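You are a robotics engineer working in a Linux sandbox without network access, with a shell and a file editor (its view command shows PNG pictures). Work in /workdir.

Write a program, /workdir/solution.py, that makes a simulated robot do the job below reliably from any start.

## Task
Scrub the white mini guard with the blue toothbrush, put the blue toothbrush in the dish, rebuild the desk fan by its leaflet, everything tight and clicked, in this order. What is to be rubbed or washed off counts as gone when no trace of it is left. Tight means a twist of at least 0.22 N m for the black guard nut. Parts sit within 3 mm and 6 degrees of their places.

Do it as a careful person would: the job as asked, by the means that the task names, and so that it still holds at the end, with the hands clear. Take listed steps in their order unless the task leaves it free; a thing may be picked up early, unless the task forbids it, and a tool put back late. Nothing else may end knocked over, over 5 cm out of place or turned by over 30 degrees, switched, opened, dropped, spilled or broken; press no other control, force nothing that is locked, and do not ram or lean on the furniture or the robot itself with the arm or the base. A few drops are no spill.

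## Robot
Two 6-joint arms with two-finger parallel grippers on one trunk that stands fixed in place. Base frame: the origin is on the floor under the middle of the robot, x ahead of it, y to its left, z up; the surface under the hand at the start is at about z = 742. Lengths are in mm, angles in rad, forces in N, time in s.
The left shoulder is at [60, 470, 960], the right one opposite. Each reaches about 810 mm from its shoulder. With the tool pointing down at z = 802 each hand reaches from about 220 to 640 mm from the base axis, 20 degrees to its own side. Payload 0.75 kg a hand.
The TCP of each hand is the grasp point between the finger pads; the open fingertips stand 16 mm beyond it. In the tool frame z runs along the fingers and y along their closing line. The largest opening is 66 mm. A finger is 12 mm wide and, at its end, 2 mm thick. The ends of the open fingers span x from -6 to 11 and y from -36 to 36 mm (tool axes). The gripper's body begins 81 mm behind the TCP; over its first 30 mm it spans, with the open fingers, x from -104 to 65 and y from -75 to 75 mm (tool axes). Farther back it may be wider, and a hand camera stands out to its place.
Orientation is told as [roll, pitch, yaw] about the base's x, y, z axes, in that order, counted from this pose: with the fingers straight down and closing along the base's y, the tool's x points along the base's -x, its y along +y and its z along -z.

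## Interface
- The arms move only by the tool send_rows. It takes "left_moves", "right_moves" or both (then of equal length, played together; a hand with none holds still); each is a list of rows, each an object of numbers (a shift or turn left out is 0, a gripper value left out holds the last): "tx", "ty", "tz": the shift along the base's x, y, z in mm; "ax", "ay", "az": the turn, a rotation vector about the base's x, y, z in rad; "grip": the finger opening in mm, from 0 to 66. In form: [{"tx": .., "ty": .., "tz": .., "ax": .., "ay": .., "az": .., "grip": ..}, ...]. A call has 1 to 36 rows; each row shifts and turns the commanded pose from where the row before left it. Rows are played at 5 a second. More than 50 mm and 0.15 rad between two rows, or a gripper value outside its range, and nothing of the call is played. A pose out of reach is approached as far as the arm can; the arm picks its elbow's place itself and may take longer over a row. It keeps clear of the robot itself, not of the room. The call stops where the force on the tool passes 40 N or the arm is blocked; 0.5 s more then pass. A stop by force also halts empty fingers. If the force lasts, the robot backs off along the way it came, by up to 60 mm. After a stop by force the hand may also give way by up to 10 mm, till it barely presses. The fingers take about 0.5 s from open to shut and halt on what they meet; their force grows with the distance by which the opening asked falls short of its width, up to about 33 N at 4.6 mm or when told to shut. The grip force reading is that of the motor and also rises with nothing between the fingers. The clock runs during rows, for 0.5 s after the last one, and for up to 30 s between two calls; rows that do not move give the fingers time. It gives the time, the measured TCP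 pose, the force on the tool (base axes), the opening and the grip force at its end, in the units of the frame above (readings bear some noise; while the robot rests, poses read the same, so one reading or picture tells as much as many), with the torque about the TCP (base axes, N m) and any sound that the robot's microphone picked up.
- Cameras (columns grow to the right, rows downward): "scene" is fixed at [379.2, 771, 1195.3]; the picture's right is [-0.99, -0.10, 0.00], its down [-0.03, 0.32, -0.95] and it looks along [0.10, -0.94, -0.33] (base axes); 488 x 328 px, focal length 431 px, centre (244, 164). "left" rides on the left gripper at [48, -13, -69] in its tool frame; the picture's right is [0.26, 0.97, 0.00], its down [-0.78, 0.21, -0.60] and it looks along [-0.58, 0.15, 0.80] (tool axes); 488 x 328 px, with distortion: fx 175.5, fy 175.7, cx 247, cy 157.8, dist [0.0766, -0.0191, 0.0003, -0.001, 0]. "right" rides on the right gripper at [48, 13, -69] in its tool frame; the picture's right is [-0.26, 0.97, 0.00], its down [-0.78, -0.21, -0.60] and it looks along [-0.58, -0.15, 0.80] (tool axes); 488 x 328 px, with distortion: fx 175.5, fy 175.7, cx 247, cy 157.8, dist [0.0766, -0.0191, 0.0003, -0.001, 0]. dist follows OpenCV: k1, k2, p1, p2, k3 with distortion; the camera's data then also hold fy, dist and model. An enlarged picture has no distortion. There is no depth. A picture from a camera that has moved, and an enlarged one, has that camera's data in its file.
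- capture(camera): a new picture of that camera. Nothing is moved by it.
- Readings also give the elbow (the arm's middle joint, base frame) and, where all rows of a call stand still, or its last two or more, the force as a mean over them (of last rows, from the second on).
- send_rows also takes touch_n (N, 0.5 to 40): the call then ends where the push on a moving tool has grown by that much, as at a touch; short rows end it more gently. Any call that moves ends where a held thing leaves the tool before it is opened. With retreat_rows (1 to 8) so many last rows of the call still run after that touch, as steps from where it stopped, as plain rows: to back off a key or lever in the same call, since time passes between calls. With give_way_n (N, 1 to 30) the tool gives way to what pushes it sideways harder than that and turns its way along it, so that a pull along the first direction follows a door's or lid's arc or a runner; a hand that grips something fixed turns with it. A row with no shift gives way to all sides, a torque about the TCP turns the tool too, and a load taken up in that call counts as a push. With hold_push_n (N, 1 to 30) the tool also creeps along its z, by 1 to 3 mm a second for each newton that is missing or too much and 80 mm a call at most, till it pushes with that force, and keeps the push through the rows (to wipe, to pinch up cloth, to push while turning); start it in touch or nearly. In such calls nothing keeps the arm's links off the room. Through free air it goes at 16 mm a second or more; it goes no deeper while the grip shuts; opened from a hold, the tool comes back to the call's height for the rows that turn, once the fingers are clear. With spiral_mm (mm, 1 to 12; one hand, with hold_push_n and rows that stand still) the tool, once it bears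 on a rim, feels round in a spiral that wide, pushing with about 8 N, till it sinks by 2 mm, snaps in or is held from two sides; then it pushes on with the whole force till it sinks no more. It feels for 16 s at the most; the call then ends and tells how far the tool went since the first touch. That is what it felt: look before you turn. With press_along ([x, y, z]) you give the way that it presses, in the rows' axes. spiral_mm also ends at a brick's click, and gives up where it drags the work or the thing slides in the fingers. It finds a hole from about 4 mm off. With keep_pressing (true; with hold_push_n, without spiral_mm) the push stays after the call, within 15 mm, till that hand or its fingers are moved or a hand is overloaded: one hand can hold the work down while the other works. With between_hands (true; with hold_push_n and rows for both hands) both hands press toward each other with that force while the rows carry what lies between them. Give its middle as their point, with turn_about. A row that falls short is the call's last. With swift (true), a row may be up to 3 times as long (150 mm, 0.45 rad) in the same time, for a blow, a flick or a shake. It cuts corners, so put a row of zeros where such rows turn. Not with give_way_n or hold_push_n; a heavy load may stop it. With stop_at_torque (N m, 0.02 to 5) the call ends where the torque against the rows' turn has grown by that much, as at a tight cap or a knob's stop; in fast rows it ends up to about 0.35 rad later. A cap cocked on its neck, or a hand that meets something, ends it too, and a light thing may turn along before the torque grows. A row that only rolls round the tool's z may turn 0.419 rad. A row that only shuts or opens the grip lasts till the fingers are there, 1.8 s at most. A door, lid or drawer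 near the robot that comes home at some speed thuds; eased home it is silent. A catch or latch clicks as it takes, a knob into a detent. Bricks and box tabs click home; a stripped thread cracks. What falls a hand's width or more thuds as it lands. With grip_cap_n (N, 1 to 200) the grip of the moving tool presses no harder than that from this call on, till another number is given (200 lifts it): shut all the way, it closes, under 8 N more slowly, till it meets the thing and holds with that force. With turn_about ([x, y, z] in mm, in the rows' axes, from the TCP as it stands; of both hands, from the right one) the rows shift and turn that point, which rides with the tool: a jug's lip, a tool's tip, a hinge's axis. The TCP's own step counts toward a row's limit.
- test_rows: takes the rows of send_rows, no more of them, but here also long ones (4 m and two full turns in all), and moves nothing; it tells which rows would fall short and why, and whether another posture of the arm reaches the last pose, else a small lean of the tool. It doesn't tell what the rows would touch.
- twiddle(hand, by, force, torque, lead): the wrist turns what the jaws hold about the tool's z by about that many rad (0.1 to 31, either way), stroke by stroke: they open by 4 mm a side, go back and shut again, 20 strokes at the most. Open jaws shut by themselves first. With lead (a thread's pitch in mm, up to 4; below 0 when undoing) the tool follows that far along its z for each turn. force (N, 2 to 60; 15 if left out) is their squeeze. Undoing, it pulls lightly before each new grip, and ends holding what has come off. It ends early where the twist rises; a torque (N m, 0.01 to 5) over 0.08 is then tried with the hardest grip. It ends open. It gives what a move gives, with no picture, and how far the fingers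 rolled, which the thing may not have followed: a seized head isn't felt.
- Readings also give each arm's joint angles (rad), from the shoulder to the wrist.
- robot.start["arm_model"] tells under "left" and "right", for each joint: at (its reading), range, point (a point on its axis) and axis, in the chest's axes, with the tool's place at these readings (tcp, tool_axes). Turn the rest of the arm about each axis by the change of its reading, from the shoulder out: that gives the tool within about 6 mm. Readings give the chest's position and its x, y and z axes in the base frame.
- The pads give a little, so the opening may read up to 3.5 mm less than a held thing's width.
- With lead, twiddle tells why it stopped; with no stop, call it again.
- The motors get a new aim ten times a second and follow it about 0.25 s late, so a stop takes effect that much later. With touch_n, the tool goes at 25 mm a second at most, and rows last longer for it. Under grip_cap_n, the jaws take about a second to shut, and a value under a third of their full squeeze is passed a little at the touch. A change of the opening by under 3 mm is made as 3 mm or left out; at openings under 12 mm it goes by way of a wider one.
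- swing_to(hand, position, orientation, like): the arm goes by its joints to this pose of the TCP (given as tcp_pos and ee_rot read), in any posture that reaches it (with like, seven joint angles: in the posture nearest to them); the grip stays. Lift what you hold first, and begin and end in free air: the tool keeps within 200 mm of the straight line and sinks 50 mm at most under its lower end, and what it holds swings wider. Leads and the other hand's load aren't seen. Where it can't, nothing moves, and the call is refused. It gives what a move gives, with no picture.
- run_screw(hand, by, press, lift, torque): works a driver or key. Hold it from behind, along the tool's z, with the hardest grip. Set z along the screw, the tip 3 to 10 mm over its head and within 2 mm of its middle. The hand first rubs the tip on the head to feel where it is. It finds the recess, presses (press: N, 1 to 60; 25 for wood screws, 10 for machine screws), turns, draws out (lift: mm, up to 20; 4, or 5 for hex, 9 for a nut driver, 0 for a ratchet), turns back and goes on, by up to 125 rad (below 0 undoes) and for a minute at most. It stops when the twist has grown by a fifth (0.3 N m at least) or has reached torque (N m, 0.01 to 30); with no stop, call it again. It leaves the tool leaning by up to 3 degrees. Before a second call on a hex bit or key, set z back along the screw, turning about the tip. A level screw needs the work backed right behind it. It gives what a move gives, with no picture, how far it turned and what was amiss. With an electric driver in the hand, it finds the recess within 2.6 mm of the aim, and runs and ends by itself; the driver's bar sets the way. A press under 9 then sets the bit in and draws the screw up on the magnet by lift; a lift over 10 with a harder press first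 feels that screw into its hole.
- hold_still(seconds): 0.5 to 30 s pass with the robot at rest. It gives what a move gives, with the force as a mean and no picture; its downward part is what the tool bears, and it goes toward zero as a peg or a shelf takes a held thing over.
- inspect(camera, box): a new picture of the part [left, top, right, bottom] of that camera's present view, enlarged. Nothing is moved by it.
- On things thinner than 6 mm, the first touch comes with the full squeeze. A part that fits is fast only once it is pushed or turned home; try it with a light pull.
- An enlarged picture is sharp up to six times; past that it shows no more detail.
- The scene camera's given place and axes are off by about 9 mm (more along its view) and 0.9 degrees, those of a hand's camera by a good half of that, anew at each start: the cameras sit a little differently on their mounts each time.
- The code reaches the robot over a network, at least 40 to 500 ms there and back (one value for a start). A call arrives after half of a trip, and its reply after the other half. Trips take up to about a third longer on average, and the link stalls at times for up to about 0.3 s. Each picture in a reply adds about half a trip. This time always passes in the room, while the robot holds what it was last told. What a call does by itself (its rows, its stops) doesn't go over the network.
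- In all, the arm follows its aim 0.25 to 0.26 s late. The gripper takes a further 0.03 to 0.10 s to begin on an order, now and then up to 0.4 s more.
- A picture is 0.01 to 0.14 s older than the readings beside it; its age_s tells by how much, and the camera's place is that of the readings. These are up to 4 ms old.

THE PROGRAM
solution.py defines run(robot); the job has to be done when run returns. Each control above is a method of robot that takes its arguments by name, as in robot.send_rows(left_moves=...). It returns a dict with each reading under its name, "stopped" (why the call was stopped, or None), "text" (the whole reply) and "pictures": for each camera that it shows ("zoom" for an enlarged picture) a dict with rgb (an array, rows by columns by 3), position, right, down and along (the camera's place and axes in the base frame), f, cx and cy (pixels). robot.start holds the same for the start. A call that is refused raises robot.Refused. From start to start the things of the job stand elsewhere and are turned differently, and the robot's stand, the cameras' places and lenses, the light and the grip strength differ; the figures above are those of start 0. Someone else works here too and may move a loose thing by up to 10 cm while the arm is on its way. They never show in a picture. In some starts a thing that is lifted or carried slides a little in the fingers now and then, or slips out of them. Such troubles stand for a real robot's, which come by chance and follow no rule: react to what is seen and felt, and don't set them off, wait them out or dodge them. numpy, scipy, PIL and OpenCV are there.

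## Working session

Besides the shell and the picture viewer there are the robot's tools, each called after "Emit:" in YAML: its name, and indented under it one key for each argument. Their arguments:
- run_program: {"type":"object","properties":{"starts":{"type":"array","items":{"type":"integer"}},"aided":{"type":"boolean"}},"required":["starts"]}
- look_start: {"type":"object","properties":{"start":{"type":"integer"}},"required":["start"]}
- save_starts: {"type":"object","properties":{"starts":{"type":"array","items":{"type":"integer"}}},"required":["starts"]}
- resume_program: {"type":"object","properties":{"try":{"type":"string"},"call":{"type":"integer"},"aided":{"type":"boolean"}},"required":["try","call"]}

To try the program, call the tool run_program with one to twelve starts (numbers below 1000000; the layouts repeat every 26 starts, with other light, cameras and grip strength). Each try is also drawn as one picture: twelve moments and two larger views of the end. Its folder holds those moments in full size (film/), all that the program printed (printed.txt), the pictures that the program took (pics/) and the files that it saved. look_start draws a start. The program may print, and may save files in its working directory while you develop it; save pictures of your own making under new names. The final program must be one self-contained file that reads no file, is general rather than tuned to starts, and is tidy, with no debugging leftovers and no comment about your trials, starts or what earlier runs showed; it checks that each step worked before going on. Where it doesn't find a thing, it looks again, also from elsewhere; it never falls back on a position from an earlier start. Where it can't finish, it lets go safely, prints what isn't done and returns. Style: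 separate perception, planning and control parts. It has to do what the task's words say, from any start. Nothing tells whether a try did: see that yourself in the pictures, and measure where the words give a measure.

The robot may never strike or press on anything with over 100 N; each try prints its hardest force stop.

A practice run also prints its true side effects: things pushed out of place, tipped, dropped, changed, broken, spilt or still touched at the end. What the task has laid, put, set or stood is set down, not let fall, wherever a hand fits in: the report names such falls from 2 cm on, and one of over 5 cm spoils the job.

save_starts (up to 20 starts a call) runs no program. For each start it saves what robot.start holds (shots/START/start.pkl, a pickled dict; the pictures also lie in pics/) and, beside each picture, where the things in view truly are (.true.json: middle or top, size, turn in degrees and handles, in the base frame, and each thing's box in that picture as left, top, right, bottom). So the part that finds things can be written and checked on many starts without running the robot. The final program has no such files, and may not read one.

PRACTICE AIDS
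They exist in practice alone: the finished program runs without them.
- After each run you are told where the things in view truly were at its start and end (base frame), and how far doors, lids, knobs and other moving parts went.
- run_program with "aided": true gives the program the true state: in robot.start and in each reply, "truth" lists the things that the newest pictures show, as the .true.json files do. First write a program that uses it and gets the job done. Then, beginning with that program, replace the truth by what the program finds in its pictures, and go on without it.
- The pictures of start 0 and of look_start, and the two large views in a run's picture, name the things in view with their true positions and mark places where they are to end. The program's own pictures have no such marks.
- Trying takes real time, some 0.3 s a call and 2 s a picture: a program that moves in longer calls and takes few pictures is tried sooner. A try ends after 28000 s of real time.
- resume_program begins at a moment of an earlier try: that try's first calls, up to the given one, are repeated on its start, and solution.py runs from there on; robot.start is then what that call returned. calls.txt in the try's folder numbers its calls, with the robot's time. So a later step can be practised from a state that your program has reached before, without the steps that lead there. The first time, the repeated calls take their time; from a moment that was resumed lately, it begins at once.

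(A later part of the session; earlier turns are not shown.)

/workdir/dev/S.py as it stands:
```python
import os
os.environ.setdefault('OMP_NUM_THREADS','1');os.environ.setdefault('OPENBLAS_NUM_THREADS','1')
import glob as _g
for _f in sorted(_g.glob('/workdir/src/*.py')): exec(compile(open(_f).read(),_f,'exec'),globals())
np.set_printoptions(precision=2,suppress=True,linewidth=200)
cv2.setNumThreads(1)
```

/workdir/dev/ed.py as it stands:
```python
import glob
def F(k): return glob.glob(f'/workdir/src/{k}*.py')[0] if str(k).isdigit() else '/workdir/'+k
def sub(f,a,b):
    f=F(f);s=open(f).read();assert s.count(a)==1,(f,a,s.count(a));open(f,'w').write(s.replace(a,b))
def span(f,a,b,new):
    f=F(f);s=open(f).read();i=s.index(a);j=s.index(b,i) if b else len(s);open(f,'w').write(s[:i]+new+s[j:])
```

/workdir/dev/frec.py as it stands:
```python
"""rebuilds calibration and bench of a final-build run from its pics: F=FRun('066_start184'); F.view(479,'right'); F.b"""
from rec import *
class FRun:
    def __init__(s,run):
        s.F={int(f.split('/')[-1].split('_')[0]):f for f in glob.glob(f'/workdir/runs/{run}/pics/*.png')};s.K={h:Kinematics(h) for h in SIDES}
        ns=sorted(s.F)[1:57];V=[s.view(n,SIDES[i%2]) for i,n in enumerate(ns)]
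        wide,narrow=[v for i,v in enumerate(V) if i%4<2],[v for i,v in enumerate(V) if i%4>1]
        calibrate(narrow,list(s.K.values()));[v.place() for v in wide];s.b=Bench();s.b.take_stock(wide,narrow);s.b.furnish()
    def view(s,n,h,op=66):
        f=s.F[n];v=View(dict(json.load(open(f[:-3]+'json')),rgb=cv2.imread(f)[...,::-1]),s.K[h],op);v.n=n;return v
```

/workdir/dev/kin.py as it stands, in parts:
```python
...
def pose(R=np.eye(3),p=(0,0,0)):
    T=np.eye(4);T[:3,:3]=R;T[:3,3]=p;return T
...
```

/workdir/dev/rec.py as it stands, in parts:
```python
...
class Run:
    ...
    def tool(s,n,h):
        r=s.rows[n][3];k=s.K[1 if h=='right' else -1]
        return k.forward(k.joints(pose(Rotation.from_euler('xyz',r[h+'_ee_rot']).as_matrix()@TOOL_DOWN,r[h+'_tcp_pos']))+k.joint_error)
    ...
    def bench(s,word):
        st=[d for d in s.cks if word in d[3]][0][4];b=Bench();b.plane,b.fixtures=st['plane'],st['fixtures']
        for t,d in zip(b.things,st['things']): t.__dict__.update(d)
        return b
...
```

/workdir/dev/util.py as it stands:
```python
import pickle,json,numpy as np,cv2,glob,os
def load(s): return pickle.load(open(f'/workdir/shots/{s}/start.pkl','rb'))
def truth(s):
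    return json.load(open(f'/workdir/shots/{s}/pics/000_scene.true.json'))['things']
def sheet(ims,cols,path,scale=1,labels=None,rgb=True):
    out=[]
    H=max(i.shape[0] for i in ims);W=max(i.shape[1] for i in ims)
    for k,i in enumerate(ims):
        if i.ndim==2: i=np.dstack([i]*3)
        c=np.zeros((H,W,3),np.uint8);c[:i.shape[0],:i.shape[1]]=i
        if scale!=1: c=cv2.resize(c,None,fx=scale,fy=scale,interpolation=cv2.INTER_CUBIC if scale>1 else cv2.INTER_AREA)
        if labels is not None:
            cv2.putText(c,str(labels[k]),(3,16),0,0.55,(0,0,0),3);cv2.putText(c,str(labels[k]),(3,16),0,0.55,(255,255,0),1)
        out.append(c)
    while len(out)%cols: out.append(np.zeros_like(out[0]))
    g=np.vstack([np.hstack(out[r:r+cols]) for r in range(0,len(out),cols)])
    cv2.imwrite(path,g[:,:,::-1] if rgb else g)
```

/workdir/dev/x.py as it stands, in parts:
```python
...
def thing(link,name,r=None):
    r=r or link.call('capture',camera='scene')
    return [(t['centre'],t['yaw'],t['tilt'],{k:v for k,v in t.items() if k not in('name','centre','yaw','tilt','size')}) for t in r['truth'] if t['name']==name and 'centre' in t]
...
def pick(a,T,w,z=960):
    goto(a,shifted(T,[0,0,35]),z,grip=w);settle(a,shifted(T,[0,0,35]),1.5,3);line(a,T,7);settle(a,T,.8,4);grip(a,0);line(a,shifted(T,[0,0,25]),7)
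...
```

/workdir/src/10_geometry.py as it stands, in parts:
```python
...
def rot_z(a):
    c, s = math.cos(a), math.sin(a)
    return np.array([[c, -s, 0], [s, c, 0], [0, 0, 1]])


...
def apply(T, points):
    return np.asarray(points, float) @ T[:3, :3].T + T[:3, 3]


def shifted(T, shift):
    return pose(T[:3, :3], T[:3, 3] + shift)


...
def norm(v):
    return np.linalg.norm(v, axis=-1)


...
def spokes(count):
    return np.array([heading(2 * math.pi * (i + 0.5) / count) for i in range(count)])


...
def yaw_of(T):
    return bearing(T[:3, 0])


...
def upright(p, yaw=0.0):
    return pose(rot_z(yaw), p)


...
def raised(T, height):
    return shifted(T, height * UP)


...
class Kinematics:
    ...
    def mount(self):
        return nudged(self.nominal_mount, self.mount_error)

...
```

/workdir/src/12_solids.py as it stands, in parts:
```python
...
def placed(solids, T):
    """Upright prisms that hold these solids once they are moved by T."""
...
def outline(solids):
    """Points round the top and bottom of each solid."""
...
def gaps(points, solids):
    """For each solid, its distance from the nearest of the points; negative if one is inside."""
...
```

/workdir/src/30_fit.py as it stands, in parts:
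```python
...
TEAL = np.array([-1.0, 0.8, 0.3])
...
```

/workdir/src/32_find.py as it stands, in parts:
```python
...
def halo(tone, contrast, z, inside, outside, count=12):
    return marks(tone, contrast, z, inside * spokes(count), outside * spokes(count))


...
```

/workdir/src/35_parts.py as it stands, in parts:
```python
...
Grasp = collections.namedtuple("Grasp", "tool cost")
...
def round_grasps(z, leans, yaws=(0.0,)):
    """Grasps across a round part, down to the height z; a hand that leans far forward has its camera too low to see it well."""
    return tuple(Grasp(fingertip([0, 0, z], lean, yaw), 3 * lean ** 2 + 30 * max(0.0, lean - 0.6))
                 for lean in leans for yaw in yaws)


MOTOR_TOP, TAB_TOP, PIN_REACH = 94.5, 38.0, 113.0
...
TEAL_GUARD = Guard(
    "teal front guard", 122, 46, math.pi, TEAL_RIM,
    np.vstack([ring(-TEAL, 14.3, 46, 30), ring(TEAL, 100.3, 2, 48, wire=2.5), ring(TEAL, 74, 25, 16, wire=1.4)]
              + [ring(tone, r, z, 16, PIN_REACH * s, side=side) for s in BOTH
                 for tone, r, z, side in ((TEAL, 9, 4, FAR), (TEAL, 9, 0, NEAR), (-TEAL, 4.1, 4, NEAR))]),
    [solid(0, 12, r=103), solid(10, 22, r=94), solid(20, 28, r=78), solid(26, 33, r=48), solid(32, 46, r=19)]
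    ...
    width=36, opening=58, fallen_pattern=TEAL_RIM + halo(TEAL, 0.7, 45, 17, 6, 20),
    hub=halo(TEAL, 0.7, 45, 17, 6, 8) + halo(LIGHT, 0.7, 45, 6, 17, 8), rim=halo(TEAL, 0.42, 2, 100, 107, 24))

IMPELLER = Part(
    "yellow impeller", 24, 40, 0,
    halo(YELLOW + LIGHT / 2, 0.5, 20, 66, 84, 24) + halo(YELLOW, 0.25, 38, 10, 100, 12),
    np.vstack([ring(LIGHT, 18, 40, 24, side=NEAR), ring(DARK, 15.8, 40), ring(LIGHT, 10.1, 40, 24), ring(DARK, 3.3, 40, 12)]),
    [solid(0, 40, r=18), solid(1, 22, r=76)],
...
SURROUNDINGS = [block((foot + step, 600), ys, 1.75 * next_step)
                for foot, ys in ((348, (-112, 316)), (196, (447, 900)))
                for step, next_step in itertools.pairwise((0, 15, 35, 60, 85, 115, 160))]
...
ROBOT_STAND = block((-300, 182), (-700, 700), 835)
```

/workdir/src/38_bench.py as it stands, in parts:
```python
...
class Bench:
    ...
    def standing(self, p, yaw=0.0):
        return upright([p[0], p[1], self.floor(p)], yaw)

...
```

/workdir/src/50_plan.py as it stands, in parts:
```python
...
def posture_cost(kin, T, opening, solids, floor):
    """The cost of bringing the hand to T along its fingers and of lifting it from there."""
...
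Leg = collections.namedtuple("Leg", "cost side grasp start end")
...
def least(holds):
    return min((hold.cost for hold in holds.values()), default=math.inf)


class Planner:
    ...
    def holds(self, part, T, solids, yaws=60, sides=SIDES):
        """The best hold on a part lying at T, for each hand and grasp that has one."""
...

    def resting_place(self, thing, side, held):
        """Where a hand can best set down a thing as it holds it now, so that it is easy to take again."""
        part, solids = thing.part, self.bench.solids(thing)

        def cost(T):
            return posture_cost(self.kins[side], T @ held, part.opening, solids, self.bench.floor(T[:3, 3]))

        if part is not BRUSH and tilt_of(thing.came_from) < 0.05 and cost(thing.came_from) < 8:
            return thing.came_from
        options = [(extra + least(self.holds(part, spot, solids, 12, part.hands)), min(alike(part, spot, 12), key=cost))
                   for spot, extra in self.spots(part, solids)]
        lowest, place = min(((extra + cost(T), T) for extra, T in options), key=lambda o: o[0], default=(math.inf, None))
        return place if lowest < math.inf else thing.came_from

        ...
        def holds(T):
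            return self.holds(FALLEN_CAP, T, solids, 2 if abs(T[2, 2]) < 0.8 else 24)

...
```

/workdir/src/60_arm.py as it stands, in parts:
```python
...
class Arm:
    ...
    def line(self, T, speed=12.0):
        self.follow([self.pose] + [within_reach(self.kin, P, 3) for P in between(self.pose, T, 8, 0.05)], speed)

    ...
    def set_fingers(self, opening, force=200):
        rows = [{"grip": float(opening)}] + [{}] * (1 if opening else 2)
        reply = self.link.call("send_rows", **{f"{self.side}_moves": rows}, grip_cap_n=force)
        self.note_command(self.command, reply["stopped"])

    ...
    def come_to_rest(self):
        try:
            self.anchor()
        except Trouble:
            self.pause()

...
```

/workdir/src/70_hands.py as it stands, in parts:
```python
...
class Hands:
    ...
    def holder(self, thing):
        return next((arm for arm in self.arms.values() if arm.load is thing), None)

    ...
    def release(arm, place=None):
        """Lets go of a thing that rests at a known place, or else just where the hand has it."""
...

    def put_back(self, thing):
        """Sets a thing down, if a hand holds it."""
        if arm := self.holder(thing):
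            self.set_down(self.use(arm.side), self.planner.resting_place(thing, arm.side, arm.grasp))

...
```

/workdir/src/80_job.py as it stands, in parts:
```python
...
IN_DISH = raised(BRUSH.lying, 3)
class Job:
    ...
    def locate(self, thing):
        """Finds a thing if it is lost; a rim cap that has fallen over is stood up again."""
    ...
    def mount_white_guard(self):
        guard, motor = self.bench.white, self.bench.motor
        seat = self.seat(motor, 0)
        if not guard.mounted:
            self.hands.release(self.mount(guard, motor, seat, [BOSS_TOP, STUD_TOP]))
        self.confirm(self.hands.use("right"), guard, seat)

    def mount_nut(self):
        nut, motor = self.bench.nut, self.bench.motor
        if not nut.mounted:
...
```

```bash
cd /workdir && for f in runs/07*/trace.txt runs/08*/trace.txt runs/069*/trace.txt; do grep -m1 "pick teal" $f; done 2>/dev/null | awk '{print $9}' | sort -n | uniq -c | tr '\n' ';'; echo; cd dev && cat > /tmp/e.py <<'E'
from ed import *
sub(35,'''rim=halo(TEAL, 0.42, 2, 100, 107, 24))
''','''rim=halo(TEAL, 0.42, 2, 100, 107, 24))
TEAL_BY_LUG = dataclasses.replace(TEAL_GUARD, width=17.0, opening=27, grasps=[
    Grasp(pose(rot_z(turn), [-PIN_REACH, 0, 0]) @ pose(p=[-2.5, 0, 0]) @ grasp.tool, grasp.cost + 60 * turn ** 2)
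    for turn in 0.26 * np.arange(-2, 3)
    for grasp in round_grasps(1, (0.4, 0.6, 0.7, 0.8)) + round_grasps(1, (-0.7, -0.8, -0.9, -1.0, -1.1), [math.pi])])
''')
sub(50,'''    def resting_place(self, thing, side, held):''','''    def dragging_leg(self, guard):
        """A drag by a lug that gets the teal guard out to where its knob is free; None if it is best taken as it lies."""
        solids, floor, points = self.bench.solids(guard), self.bench.floor(guard.middle), outline(TEAL_GUARD.solids)
        here = least(self.holds(TEAL_GUARD, guard.pose, solids))
        if here < 15 or abs(guard.pose[2, 3] - floor) > 4:
            return None
        taking, options = self.holds(TEAL_BY_LUG, guard.pose, solids), []
        wanted = np.minimum(gaps(apply(guard.pose, points), solids) - 1, 8)
        for shift in (distance * way for way in spokes(16) for distance in (40, 70, 100)):
            swept = np.vstack([apply(guard.pose, points) + share * shift for share in np.linspace(0, 1, 11)])
            if (gaps(swept, solids) > wanted).all() and (there := least(self.holds(TEAL_GUARD, shifted(guard.pose, shift), solids))) < 8:
                for (side, index), hold in taking.items():
                    grasp = TEAL_BY_LUG.grasps[index]
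                    on_way = max(posture_cost(self.kins[side], shifted(hold.pose @ grasp.tool, share * shift),
                                              TEAL_BY_LUG.opening, solids, floor) for share in (0.3, 0.6, 1))
                    cost = hold.cost + on_way / 4 + there + norm(shift) / 40
                    options.append(Leg(cost, side, grasp, hold.pose, shifted(hold.pose, shift)))
        return min((leg for leg in options if leg.cost < here + 35), key=lambda leg: leg.cost, default=None)

    def resting_place(self, thing, side, held):''')
sub(70,'''    def put_back(self, thing):''','''    def drag(self, thing, handle, leg):
        """Draws a thing over the mat; `handle` is the part as it is held for that, which won't do to carry it."""
        arm, part, thing.part = self.arms[leg.side], thing.part, handle
        try:
            self.pick(thing, leg)
            arm.line(raised(leg.end @ arm.grasp, 3), 8)
            arm.line(leg.end @ arm.grasp, 3)
            self.release(arm, leg.end)
        except Trouble:
            self.planner.mishaps.append(leg.start @ leg.grasp.tool)
            if arm.load is thing:
                arm.come_to_rest()
                arm.set_fingers(handle.opening)
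                arm.load, thing.lost = None, True
            raise
        finally:
            thing.part = part

    def put_back(self, thing):''')
sub(80,'''        if not guard.mounted:
            self.hands.release(self.mount(guard, white, seat, [16]))''','''        if not guard.mounted:
            if not self.hands.holder(guard):
                self.locate(guard)
                if leg := self.planner.dragging_leg(guard):
                    self.hands.drag(guard, TEAL_BY_LUG, leg)
            self.hands.release(self.mount(guard, white, seat, [16]))''')
E
python3 - < /tmp/e.py; cat > an107.py <<'E'
"""dragging_leg over the places round the teal guard's usual one"""
from frec import *
import time
K,b=pickle.load(open('/tmp/f307.pkl','rb'));P=Planner(b,K);b.teal.part=TEAL_GUARD
for mx,my in eval(sys.argv[1]):
    m=np.array([mx,my,742.]);b.motor.pose=upright(m,yaw_of(b.motor.pose))
    b.fixtures=np.vstack([ROBOT_STAND,placed(SURROUNDINGS,upright(m))])
    b.white.pose=upright(m+[0,0,96],0.02);b.impeller.pose=upright(m+[0,0,116]);b.nut.pose=upright(m+[0,0,98]);b.dish.pose=upright(m+[-120,-25,0],1.57);b.brush.pose=b.dish.pose@IN_DISH
    b.caps[0].pose=b.standing(m+[0,300,0]);b.caps[1].pose=b.standing(m+[100,300,0]);S=b.solids(b.teal)
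    print('motor',mx,my,' columns dy',[0,30,50,70,90]);t0=0
    for dx in range(0,-81,-20):
        s=''
        for dy in (0,30,50,70,90):
            if math.hypot(dx,dy)>100: s+='                        .';continue
            b.teal.pose=T=b.standing(m+[230+dx,-15+dy,0],1.57);k=least(P.holds(TEAL_GUARD,T,S));t=time.time();l=P.dragging_leg(b.teal);t0=max(t0,time.time()-t)
            s+='   %3.0f:                 -'%k if not l else '   %3.0f: %s%3.0f %4.0f %4.0f %.1f'%(k,l.side[0],l.cost,*(l.end-l.start)[:2,3],math.acos(-l.grasp.tool[2,2]))
        print('%4d'%dx,s,flush=True)
    print('max time %.1f'%t0)
E
grep -n "exec\|src" rec.py | head -5; (python3 an107.py "[(445,-96),(495,-196)]" > /tmp/a1.txt 2>&1 &  python3 an107.py "[(445,-46),(445,-196)]" > /tmp/a2.txt 2>&1; wait); cat /tmp/a1.txt /tmp/a2.txt
```

```text
     11 1;      1 2;      7 3;      1 5;      1 7;      1 8;      4 9;      3 10;      2 11;      2 12;      2 13;      3 15;      4 17;      1 20;      2 21;      1 22;      1 23;
motor 445 -96  columns dy [0, 30, 50, 70, 90]
   0      3:                 -    16: r 42  -22  -33 0.6    15:                 -    36: r 49  -14  -69 0.7   inf: r 56  -20  -98 0.8
 -20      2:                 -    24: r 40    8  -39 0.7    22: r 41    8  -39 0.6    40: r 42   14  -69 0.6   inf: r 45   20  -98 0.7
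 -40      2:                 -    10:                 -    24: r 35   20  -98 0.6    36: r 41   -8   39 0.7    68: r 44   -8   39 0.7
 -60     18: r 29   33  -22 0.4    26:                 -    72: r 37   56  -83 0.4    56: r 37   39  -58 0.6                        .
 -80      3:                 -    28:                 -    58:                 -                        .                        .
max time 0.7
motor 495 -196  columns dy [0, 30, 50, 70, 90]
   0      3:                 -    29:                 -    15:                 -    35:                 -   inf:                 -
 -20      3:                 -    23: r 53    8  -39 0.8    35:                 -    40:                 -    42:                 -
 -40     19: r 40   -8  -39 0.4    26: r 42   14  -69 0.6    23: r 42   14  -69 0.6    35:                 -    67:                 -
 -60     20: r 41   33  -22 0.6    26:                 -    55:                 -    57: r 49   39  -58 0.7                        .
 -80     30:                 -    70:                 -    79:                 -                        .                        .
max time 0.6
motor 445 -46  columns dy [0, 30, 50, 70, 90]
   0      4:                 -   inf: r 51  -22  -33 0.8   inf: r 65  -14  -69 0.8   inf: l 67  -56   83 0.8   inf: l 51  -58   39 0.8
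 -20      3:                 -    64: r 43   14  -69 0.6    85: r 47   20  -98 0.7    25: l 44  -56   83 0.7     4:                 -
 -40     21: r 35    8  -39 0.6    28: r 39   14  -69 0.6    41: l 41  -20   98 0.6    14:                 -     3:                 -
 -60     21: r 35   33  -22 0.6    48:                 -    73: l 37    8   39 0.6    10:                 -                        .
 -80     25:                 -    88:                 -    57:                 -                        .                        .
max time 0.6
motor 445 -196  columns dy [0, 30, 50, 70, 90]
   0      1:                 -     2:                 -     3:                 -     2:                 -     3:                 -
 -20      1:                 -     2:                 -     3:                 -     8:                 -     9:                 -
 -40      1:                 -     6:                 -    15: r 29    8  -39 0.4    20: r 30   22  -33 0.4    20: r 32   22  -33 0.4
 -60      2:                 -     3:                 -    20: r 31   56  -83 0.4    37: r 32   39  -58 0.4                        .
 -80      2:                 -    18:                 -    36:                 -                        .                        .
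max time 0.9
```

```bash
cd /workdir; cmp solution.py old/solution_084.py && echo same; diff -r src old/src_084; cat build.sh; ls dev
```

```text
same
diff -r src/35_parts.py old/src_084/35_parts.py
167,170d166
< TEAL_BY_LUG = dataclasses.replace(TEAL_GUARD, width=17.0, opening=27, grasps=[
<     Grasp(pose(rot_z(turn), [-PIN_REACH, 0, 0]) @ pose(p=[-2.5, 0, 0]) @ grasp.tool, grasp.cost + 60 * turn ** 2)
<     for turn in 0.26 * np.arange(-2, 3)
<     for grasp in round_grasps(1, (0.4, 0.6, 0.7, 0.8)) + round_grasps(1, (-0.7, -0.8, -0.9, -1.0, -1.1), [math.pi])])
diff -r src/50_plan.py old/src_084/50_plan.py
256,274d255
<     def dragging_leg(self, guard):
<         """A drag by a lug that gets the teal guard out to where its knob is free; None if it is best taken as it lies."""
<         solids, floor, points = self.bench.solids(guard), self.bench.floor(guard.middle), outline(TEAL_GUARD.solids)
<         here = least(self.holds(TEAL_GUARD, guard.pose, solids))
<         if here < 15 or abs(guard.pose[2, 3] - floor) > 4:
<             return None
<         taking, options = self.holds(TEAL_BY_LUG, guard.pose, solids), []
<         wanted = np.minimum(gaps(apply(guard.pose, points), solids) - 1, 8)
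<         for shift in (distance * way for way in spokes(16) for distance in (40, 70, 100)):
<             swept = np.vstack([apply(guard.pose, points) + share * shift for share in np.linspace(0, 1, 11)])
<             if (gaps(swept, solids) > wanted).all() and (there := least(self.holds(TEAL_GUARD, shifted(guard.pose, shift), solids))) < 8:
<                 for (side, index), hold in taking.items():
<                     grasp = TEAL_BY_LUG.grasps[index]
<                     on_way = max(posture_cost(self.kins[side], shifted(hold.pose @ grasp.tool, share * shift),
<                                               TEAL_BY_LUG.opening, solids, floor) for share in (0.3, 0.6, 1))
<                     cost = hold.cost + on_way / 4 + there + norm(shift) / 40
<                     options.append(Leg(cost, side, grasp, hold.pose, shifted(hold.pose, shift)))
<         return min((leg for leg in options if leg.cost < here + 35), key=lambda leg: leg.cost, default=None)
< 
diff -r src/70_hands.py old/src_084/70_hands.py
240,257d239
<     def drag(self, thing, handle, leg):
<         """Draws a thing over the mat; `handle` is the part as it is held for that, which won't do to carry it."""
<         arm, part, thing.part = self.arms[leg.side], thing.part, handle
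<         try:
<             self.pick(thing, leg)
<             arm.line(raised(leg.end @ arm.grasp, 3), 8)
<             arm.line(leg.end @ arm.grasp, 3)
<             self.release(arm, leg.end)
<         except Trouble:
<             self.planner.mishaps.append(leg.start @ leg.grasp.tool)
<             if arm.load is thing:
<                 arm.come_to_rest()
<                 arm.set_fingers(handle.opening)
<                 arm.load, thing.lost = None, True
<             raise
<         finally:
<             thing.part = part
< 
diff -r src/80_job.py old/src_084/80_job.py
342,345d341
<             if not self.hands.holder(guard):
<                 self.locate(guard)
<                 if leg := self.planner.dragging_leg(guard):
<                     self.hands.drag(guard, TEAL_BY_LUG, leg)
#!/bin/bash
# ./build.sh final | ./build.sh [install args, e.g. "resume=('027_start14','impeller'),stop='teal'"]
cd /workdir
if [ "$1" = final ]; then cat src/*.py | grep -v '#DEV$' > solution.py; else
(echo "import os;os.environ['OMP_NUM_THREADS']=os.environ['OPENBLAS_NUM_THREADS']='1'"; cat src/*.py; echo "import sys;sys.path.insert(0,'/workdir/dev');import spy;spy.install(globals(),$1)") > solution.py; fi
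mkdir -p /tmp/chk && cd /tmp/chk && python3 /workdir/solution.py
S.py
__pycache__
an1.py
an10.py
an100.py
an101.py
an102.py
an103.py
an104.py
an105.py
an106.py
an107.py
an11.py
an12.py
an13.py
an14.py
an15.py
an16.py
an17.py
an2.py
an20.py
an21.py
an22.py
an23.py
an24.py
an25.py
an26.py
an27.py
an28.py
an29.py
an3.py
an30.py
an31.py
an32.py
an33.py
an34.py
an35.py
an36.py
an37.py
an4.py
an40.py
an41.py
an42.py
an43.py
an44.py
an45.py
an46.py
an5.py
an50.py
an51.py
an52.py
an53.py
an54.py
an55.py
an6.py
an60.py
an61.py
an62.py
an63.py
an64.py
an65.py
an66.py
an67.py
an68.py
an69.py
an7.py
an70.py
an71.py
an72.py
an73.py
an74.py
an8.py
an80.py
an81.py
an82.py
an9.py
an90.py
an91.py
an92.py
an93.py
an94.py
an95.py
an96.py
an97.py
an98.py
an99.py
br.py
dry.py
dryall.sh
e1.py
e2.py
e3.py
e4.py
e5.py
ed.py
frec.py
kin.py
logs.py
mc.py
mcgen.py
plantest.py
pv.py
rec.py
rig.py
rows.py
scr.py
sfm.py
show.py
sm.py
spy.py
tr.sh
util.py
x.py
```

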